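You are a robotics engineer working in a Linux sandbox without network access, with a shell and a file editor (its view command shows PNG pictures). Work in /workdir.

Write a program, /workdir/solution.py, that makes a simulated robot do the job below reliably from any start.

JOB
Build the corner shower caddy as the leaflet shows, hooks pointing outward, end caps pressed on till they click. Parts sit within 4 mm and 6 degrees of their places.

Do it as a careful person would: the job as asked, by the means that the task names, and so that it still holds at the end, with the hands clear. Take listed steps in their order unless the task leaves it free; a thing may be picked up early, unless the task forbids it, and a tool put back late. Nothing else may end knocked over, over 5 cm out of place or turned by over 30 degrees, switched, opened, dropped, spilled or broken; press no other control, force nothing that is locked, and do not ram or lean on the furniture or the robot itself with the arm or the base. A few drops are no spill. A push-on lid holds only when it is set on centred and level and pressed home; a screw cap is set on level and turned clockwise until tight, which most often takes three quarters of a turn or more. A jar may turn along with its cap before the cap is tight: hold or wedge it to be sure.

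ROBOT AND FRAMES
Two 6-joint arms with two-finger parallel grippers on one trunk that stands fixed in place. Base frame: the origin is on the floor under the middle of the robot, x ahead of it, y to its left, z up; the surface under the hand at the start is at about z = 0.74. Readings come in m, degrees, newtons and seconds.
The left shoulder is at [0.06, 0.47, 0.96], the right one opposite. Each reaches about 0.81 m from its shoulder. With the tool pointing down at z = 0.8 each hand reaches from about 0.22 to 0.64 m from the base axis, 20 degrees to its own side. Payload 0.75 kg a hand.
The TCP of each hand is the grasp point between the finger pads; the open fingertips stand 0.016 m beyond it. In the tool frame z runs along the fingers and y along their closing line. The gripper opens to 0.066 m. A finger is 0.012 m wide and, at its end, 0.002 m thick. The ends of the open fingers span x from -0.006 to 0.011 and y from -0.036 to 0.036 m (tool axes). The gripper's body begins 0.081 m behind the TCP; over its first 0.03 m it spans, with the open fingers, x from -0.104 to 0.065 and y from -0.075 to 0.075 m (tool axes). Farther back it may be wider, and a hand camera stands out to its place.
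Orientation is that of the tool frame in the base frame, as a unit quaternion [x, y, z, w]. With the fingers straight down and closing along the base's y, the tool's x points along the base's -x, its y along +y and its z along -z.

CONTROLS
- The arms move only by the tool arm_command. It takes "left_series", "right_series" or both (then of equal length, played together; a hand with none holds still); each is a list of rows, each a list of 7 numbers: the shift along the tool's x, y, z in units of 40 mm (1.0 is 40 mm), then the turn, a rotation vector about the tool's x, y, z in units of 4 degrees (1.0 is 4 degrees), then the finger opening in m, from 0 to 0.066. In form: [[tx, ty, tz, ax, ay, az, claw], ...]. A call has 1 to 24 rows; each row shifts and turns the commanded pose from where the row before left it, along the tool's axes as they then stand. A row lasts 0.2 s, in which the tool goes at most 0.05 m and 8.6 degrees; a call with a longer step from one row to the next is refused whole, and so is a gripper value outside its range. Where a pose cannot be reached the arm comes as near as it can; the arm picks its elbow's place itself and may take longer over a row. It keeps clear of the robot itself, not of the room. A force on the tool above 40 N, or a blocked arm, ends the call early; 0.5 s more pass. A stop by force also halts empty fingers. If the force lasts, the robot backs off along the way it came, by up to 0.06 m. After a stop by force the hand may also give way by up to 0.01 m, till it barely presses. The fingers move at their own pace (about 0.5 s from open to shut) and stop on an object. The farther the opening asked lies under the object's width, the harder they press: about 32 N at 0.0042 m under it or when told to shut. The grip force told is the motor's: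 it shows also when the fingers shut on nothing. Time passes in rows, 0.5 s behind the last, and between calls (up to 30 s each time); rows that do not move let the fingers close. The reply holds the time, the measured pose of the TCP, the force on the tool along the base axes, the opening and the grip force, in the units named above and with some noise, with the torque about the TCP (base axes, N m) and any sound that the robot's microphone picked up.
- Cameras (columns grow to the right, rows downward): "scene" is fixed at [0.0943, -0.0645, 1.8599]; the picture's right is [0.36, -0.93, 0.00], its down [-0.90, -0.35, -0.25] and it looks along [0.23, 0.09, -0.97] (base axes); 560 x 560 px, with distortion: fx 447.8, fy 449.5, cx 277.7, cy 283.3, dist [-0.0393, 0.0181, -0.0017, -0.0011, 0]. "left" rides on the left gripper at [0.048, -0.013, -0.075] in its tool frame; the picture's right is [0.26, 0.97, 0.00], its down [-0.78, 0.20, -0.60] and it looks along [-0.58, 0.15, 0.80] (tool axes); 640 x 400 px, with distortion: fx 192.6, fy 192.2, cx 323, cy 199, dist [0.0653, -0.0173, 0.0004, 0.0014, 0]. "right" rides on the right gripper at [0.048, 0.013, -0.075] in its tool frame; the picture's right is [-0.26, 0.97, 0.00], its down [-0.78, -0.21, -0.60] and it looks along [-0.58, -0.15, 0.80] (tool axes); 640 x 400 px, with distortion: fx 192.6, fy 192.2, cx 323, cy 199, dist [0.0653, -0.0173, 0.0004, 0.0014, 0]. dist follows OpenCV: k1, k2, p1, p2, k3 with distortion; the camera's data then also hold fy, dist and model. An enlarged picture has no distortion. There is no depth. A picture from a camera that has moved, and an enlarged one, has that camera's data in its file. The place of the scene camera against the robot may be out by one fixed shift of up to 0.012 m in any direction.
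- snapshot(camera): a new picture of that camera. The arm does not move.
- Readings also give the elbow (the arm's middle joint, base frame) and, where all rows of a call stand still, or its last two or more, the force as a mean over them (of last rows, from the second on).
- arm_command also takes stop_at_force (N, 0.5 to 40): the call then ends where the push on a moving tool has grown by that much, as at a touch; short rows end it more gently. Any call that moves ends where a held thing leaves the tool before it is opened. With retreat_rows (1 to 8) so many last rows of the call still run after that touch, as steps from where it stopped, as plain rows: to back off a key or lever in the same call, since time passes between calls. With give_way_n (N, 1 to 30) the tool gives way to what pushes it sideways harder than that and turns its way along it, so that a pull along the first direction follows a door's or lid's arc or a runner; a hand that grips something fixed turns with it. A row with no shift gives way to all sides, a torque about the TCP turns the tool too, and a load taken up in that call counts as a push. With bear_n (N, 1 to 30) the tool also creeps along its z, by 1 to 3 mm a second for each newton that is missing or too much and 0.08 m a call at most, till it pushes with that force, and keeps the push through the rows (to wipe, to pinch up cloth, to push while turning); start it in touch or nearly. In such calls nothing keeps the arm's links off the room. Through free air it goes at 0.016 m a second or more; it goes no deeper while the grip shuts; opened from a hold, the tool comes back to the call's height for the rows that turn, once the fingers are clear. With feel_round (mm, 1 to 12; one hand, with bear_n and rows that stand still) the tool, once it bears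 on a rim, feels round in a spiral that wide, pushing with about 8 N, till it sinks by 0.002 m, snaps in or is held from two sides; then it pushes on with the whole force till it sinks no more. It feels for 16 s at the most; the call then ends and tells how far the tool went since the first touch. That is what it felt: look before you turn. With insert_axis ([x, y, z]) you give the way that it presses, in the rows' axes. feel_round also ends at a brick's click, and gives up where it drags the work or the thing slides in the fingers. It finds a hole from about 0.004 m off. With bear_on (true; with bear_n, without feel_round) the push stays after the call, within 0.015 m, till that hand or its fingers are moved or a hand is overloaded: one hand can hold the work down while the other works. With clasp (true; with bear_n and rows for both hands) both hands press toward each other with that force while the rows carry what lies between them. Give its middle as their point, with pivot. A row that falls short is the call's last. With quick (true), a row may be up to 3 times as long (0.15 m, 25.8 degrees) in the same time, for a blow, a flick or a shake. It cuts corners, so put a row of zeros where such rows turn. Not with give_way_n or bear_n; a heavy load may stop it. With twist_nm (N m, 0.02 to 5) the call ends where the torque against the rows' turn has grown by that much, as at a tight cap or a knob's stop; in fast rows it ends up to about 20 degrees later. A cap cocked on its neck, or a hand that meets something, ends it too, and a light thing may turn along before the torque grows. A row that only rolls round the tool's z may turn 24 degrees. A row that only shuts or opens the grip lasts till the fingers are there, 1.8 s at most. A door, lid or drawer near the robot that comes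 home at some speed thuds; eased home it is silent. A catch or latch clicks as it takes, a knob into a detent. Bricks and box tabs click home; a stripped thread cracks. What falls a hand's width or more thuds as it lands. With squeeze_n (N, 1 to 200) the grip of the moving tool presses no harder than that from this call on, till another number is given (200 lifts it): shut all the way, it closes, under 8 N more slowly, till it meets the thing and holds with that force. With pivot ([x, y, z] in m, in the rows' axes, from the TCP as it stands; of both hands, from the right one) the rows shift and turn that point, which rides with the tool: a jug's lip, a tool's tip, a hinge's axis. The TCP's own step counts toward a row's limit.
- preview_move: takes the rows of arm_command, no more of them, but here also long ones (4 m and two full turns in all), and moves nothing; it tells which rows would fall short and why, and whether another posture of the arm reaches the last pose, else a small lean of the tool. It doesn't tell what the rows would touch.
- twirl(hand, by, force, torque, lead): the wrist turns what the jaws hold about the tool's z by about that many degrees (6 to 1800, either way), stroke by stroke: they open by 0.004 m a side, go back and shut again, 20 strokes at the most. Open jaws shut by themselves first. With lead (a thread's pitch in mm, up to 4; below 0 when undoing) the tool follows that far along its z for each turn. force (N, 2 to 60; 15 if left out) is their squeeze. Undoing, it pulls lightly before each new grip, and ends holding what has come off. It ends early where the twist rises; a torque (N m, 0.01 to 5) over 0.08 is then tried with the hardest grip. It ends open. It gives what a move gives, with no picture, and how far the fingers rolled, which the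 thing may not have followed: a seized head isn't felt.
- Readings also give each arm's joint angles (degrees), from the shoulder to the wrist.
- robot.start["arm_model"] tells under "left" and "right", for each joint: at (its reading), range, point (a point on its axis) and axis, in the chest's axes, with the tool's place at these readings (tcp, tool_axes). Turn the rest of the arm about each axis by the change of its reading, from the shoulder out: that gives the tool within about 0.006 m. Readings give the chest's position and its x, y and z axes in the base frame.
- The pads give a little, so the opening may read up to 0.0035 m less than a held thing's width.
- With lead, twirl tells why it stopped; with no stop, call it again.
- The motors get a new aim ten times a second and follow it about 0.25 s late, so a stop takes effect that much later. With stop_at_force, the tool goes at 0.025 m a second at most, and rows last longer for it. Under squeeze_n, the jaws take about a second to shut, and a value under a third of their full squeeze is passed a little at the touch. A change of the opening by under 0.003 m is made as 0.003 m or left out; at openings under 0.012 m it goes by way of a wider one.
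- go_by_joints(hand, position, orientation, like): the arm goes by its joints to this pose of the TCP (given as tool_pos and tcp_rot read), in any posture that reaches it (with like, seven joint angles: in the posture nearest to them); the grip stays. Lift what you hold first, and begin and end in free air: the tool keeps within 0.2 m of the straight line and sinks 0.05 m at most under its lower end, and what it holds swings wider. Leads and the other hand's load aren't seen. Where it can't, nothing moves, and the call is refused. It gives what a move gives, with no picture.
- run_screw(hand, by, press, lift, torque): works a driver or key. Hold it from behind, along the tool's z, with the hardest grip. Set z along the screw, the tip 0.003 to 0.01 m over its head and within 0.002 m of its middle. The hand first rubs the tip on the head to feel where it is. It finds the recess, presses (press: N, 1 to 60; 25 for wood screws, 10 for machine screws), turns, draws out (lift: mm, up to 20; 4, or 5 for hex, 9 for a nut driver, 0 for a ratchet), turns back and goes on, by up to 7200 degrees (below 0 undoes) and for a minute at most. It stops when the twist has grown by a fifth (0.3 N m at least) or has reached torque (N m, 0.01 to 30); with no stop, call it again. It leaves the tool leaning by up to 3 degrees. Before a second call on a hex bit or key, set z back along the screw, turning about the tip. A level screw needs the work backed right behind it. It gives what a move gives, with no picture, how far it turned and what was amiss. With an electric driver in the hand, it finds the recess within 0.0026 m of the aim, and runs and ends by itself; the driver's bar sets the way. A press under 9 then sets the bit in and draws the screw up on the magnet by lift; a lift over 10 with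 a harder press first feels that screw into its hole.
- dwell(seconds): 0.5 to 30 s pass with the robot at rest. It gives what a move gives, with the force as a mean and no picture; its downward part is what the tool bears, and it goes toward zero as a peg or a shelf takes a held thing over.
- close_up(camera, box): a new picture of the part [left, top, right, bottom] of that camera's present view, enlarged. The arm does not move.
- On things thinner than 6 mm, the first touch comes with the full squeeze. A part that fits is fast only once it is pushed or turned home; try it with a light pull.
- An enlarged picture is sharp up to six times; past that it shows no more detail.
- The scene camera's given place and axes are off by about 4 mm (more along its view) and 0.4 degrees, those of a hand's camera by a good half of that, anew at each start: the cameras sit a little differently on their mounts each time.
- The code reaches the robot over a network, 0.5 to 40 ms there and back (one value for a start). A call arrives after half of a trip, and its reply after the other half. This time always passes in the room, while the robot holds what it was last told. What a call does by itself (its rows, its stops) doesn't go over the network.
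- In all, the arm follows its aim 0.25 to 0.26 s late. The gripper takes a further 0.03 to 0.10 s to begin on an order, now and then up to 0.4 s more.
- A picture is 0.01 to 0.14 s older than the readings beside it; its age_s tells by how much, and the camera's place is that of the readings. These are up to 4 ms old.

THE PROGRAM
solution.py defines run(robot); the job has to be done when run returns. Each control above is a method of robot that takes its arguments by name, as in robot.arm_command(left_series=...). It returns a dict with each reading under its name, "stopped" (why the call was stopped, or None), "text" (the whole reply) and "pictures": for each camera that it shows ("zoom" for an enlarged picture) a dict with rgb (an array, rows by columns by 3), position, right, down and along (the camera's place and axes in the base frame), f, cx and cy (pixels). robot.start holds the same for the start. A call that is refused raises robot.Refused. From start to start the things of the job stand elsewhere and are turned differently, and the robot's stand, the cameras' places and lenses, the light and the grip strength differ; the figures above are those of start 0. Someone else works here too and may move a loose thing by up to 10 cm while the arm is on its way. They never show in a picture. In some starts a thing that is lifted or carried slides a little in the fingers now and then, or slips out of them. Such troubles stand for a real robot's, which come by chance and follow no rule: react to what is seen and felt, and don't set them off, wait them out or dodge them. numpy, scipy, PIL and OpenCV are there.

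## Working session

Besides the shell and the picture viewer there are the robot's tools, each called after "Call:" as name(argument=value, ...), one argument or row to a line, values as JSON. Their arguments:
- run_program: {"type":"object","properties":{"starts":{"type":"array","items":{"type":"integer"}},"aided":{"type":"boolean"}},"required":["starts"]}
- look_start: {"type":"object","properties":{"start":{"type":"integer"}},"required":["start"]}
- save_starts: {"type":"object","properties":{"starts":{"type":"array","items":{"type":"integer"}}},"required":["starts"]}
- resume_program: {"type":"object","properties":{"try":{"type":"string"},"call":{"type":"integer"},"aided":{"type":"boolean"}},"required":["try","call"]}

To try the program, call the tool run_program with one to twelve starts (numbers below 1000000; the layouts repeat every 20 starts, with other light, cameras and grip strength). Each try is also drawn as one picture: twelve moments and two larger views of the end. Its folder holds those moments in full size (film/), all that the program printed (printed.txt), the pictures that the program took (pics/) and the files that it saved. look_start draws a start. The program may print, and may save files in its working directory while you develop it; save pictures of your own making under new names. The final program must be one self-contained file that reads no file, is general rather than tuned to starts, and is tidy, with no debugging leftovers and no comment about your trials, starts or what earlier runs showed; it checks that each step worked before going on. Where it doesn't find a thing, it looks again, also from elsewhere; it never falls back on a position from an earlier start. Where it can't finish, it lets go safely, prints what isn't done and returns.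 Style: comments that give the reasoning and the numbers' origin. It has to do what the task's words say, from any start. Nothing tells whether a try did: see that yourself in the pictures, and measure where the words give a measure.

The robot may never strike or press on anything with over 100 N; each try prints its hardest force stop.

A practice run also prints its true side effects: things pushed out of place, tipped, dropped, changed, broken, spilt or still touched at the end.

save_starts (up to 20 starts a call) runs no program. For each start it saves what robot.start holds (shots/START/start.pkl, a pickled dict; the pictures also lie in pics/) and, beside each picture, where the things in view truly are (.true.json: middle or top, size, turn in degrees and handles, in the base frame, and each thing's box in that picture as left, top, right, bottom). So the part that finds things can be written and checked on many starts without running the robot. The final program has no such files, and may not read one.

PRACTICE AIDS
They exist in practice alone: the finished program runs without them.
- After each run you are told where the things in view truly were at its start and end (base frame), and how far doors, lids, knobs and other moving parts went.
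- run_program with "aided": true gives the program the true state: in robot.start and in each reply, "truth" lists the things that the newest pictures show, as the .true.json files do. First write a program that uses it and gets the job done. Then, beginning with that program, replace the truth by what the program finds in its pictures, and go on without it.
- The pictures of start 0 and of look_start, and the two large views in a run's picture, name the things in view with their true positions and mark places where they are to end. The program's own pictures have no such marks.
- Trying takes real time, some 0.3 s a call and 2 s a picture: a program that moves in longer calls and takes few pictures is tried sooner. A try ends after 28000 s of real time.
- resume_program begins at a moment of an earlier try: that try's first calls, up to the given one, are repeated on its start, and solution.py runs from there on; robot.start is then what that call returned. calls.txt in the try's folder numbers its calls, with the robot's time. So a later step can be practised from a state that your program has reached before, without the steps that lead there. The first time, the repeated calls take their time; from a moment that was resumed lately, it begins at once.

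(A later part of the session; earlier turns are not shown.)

View /workdir/pics/m0.png

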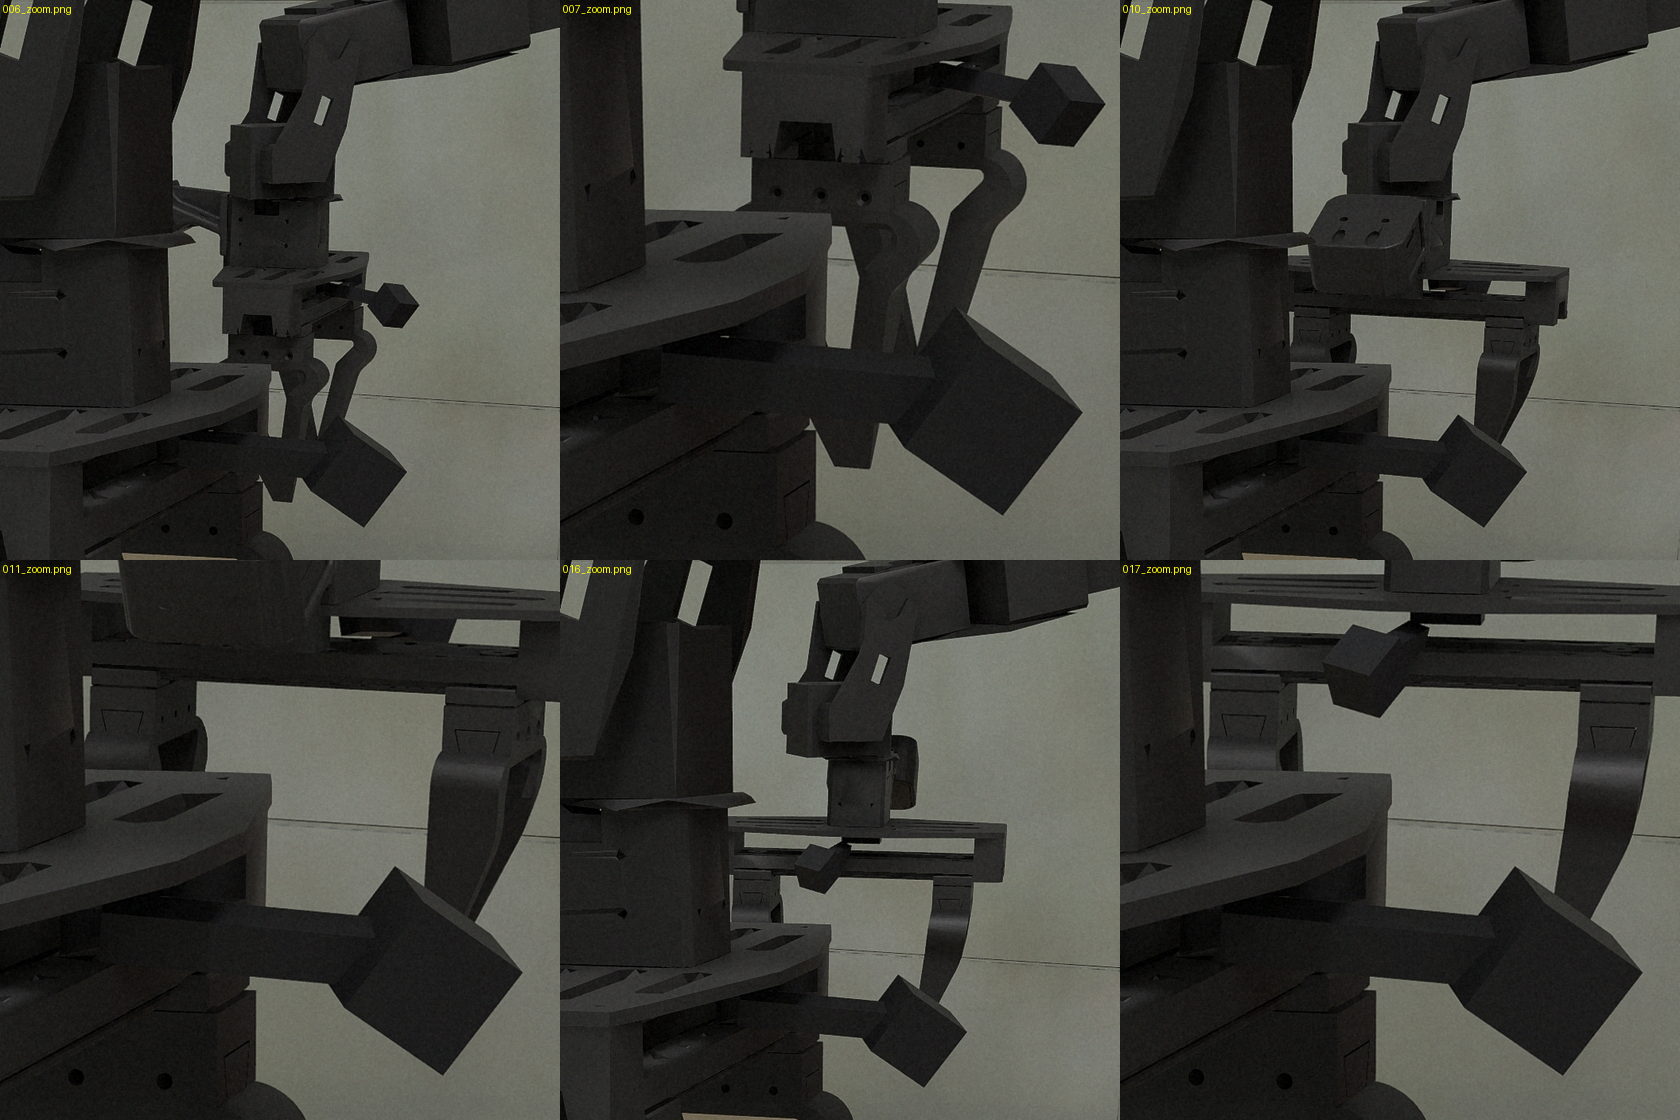

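View /workdir/pics/m1.png

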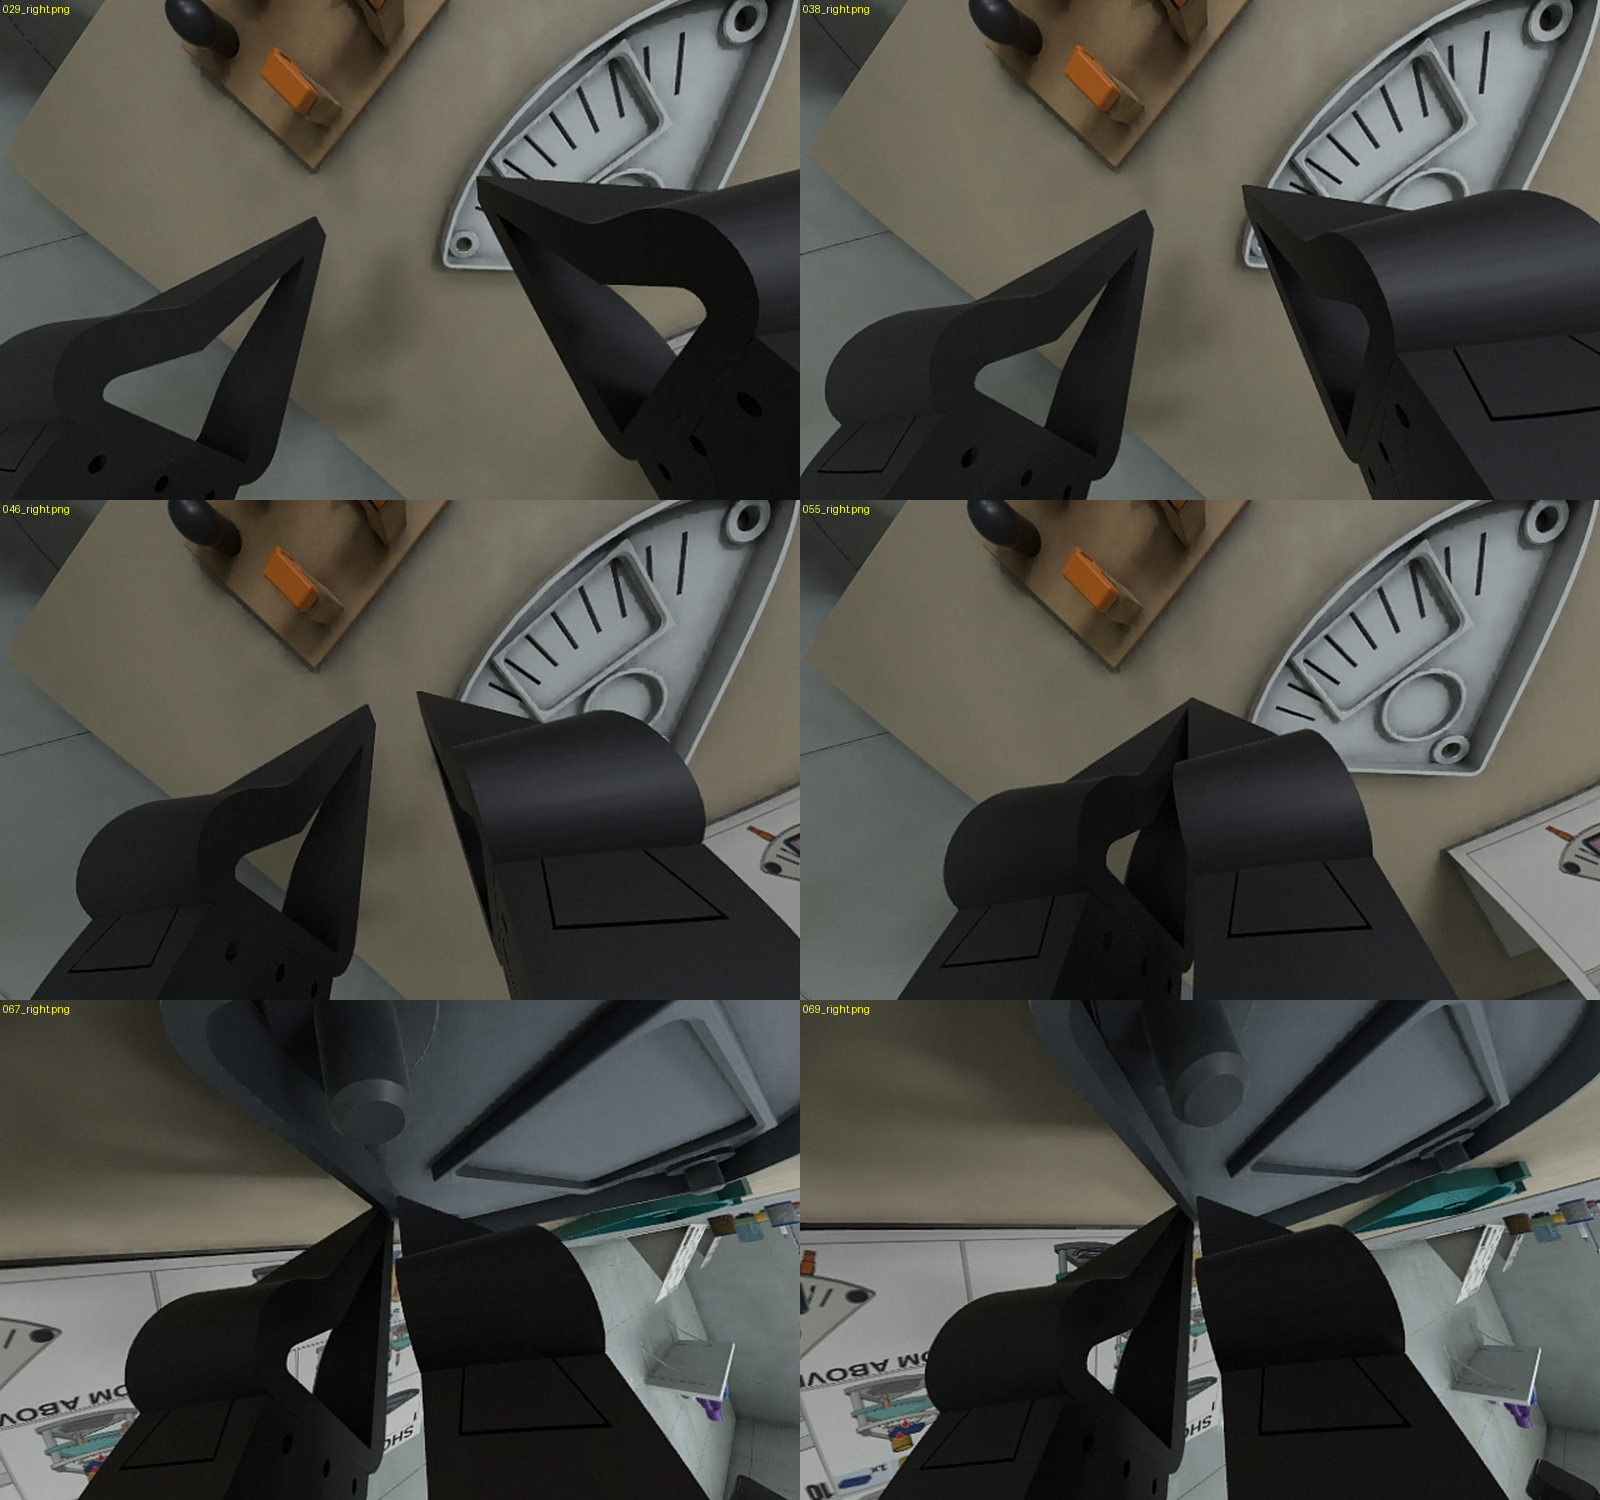

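```bash
cd /workdir; grep -a "caddy base" runs/007_start13/log.txt; sed -n '22,32p' runs/007_start13/log.txt | cut -c1-170; cat > /tmp/t.py <<'E'
import pickle,numpy as np,cv2
from scipy.spatial.transform import Rotation as Rot
np.set_printoptions(precision=4,suppress=True)
L=pickle.load(open('runs/007_start13/log.pkl','rb'))
for h in ('left','right'):
  A=[]
  for l in L+pickle.load(open('runs/006_start18/log.pkl','rb')):
    if l['cam']==h:
        R=Rot.from_quat(l['read'][h+'_tcp_rot']).as_matrix();p=l['pic']
        A.append(np.r_[R.T@(p['position']-l['read'][h+'_tool_pos']),R.T@p['right'],R.T@p['down'],R.T@p['along']])
  print(h,np.mean(A,0),np.std(A,0))
m=np.mean(A,0);C=m[:3];Rc=m[3:].reshape(3,3)
F=[l for l in L if l['cam']=='right' and l['tag']=='fing' and 'dist' in l['pic']]
W=[l['read']['right_grip_width'] for l in F];print(W);p=F[0]['pic']
K=np.array([[p['f'],0,p['cx']],[0,p['fy'],p['cy']],[0,0,1]])
def tri(pts,sg=-1):
    M=np.zeros((3,3));b=np.zeros(3)
    for w,u in zip(W,pts):
        if u is None: continue
        x=cv2.undistortPoints((np.array([[u]],float)+.5)/1.25-.5,K,p['dist'])[0,0];d=np.r_[x,1]@Rc;d/=np.linalg.norm(d)
        P=np.eye(3)-np.outer(d,d);M+=P;b+=P@(C-[0,sg*w/2,0])
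    return np.round(np.linalg.solve(M,b)*1e3,1)
for n,pts in dict(A=[(315,217),(345,209),(367,204),(391,198)],B=[(325,236),(354,230),(376,224)],holeapex=[(304,256),(336,248),(361,243)],hc=[(203,349),(254,341),(301,333)],bulge=[(53,380),(130,370),(196,360),(278,350)],h2=[(103,395),(174,385),(234,378)],hb=[(247,462),(295,457),(336,453)],low=[(272,463),(317,459),(353,456)],s1=[(97,464),(169,457),(231,450)],s2=[(161,483),(226,477),(280,472)],ob=[None,(25,385),(76,380),(143,375)],ob2=[None,(40,420),(92,417),(160,410)],knee=[(190,308),(240,297),(288,287),(336,274)],ib2=[(72,415),(145,408),(210,400),(287,392)]).items(): print(n,tri(pts))
print(tri([(477,176),(442,185),(417,191),(391,198)],1),tri([None,(595,352),(497,363),(388,372)],1),tri([None,None,(704,343),(571,355)],1))
E
python3 /tmp/t.py
```

```text
{'name': 'caddy base', 'centre': [0.587, -0.02, 0.769], 'size': [0.255, 0.177, 0.026], 'yaw': -91.0, 'tilt': 8, 'foot_top_z': [0.734, 0.804]}
44 left [0.52 0.3  0.86] [-0.4 -3.4 -0.8] [-0.4  0.  -0.3] [9.8, -2.4, 3.1] [18.1, 48.2, 0.0, 55.0, 6.4, 95.8, 17.3] 0.0
47 right [ 0.5  -0.45  0.86] [-1.5  2.1 -1.7] [ 0.8  0.1 -0.3] [-7.3, 0.5, 1.5] [0.2, 33.5, 0.0, 81.4, 6.2, 79.4, 18.4] 0.0
48 right [ 0.5  -0.45  0.86] [-1.5  2.1 -1.7] [ 0.8  0.1 -0.3] [-7.2, -0.4, 2.0] [0.2, 33.5, 0.0, 81.4, 6.2, 79.4, 18.4] 0.0
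51 left [0.5  0.3  0.97] [ 2.  -2.8 -7.9] [-0.3  1.3 -0.2] [9.4, -3.9, -0.8] [21.0, 25.2, 0.0, 73.2, 0.8, 82.8, 20.7] 0.0655
52 right [ 0.45 -0.3   0.95] [ 1.9 -0.4 -3.8] [ 0.5  0.7 -0.3] [9.5, 1.9, -2.8] [13.2, -0.6, 0.0, 125.8, 58.1, 26.6, -78.3] 0.0399
53 right [ 0.603 -0.09   0.873] [-1.1 -0.5  0.8] [ 0.2  0.3 -0. ] [-12.0, -7.3, 1.4] [32.3, 43.4, 0.0, 70.6, 23.2, 23.6, -30.3] 0.0399
54 right [ 0.603 -0.09   0.769] [0.3 1.5 1.1] [ 0.1  0.5 -0. ] [-4.9, -4.0, 6.5] [32.3, 55.0, 0.0, 69.8, 39.7, 14.5, -47.6] 0.0399
56 right [ 0.603 -0.09   0.769] [-0.7  3.7  1. ] [-0.3 -0.3  1.2] [-7.1, -4.2, 6.6] [32.5, 55.1, 0.0, 69.8, 40.9, 14.4, -50.2] 0.0038
57 right [ 0.603 -0.09   0.769] [-0.7  3.8  1. ] [-0.3 -0.3  1.2] [-6.7, -4.7, 6.6] [32.5, 55.1, 0.0, 69.8, 40.9, 14.4, -50.2] 0.0038
59 right [ 0.603 -0.09   0.823] [ -6.3   0.3 -27.6] [-1.4  1.7  1.2] [13.1, 8.2, -13.6] [32.5, 51.2, 0.0, 70.9, 30.8, 18.5, -39.6] 0.0038
{'name': 'caddy base', 'centre': [0.587, -0.02, 0.769], 'size': [0.255, 0.177, 0.026], 'yaw': -91.0, 'tilt': 8, 'foot_top_z': [0.734, 0.804]}
left [ 0.0477 -0.0127 -0.0755  0.2563  0.9666 -0.0015 -0.7756  0.2048 -0.5971
 -0.5768  0.1542  0.8022] [0.0001 0.0002 0.0002 0.0008 0.0002 0.0015 0.0008 0.0015 0.0012 0.001
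 0.0012 0.0009]
right [ 0.048   0.0125 -0.0751 -0.2551  0.9669 -0.0007 -0.7752 -0.2049 -0.5976
 -0.578  -0.1519  0.8018] [0.0001 0.0002 0.0002 0.0009 0.0002 0.0014 0.0009 0.0012 0.0011 0.0012
 0.001  0.0008]
[0.0661, 0.0399, 0.0199, 0.0]
A [ 9.3 -3.  14.4]
B [ 0.7 -2.  11.7]
holeapex [ 2.1 -6.  -2.2]
hc [ 10.7  -9.7 -44.8]
bulge [ 26.7  -8.4 -59. ]
h2 [ 19.3 -10.4 -57.2]
hb [-17.6 -11.2 -57. ]
low [-26.5 -10.7 -55.5]
s1 [ 12.7 -11.4 -63.8]
s2 [  1.4 -10.7 -63.9]
ob [ 27.3 -25.1 -59.5]
ob2 [ 23.2 -24.2 -62.1]
knee [ 19.9  -8.7 -40.6]
ib2 [ 21.4  -9.3 -61.1]
[10.  -2.5 13.1] [ 23.    4.5 -62.3] [ 23.3  21.8 -62.7]
```

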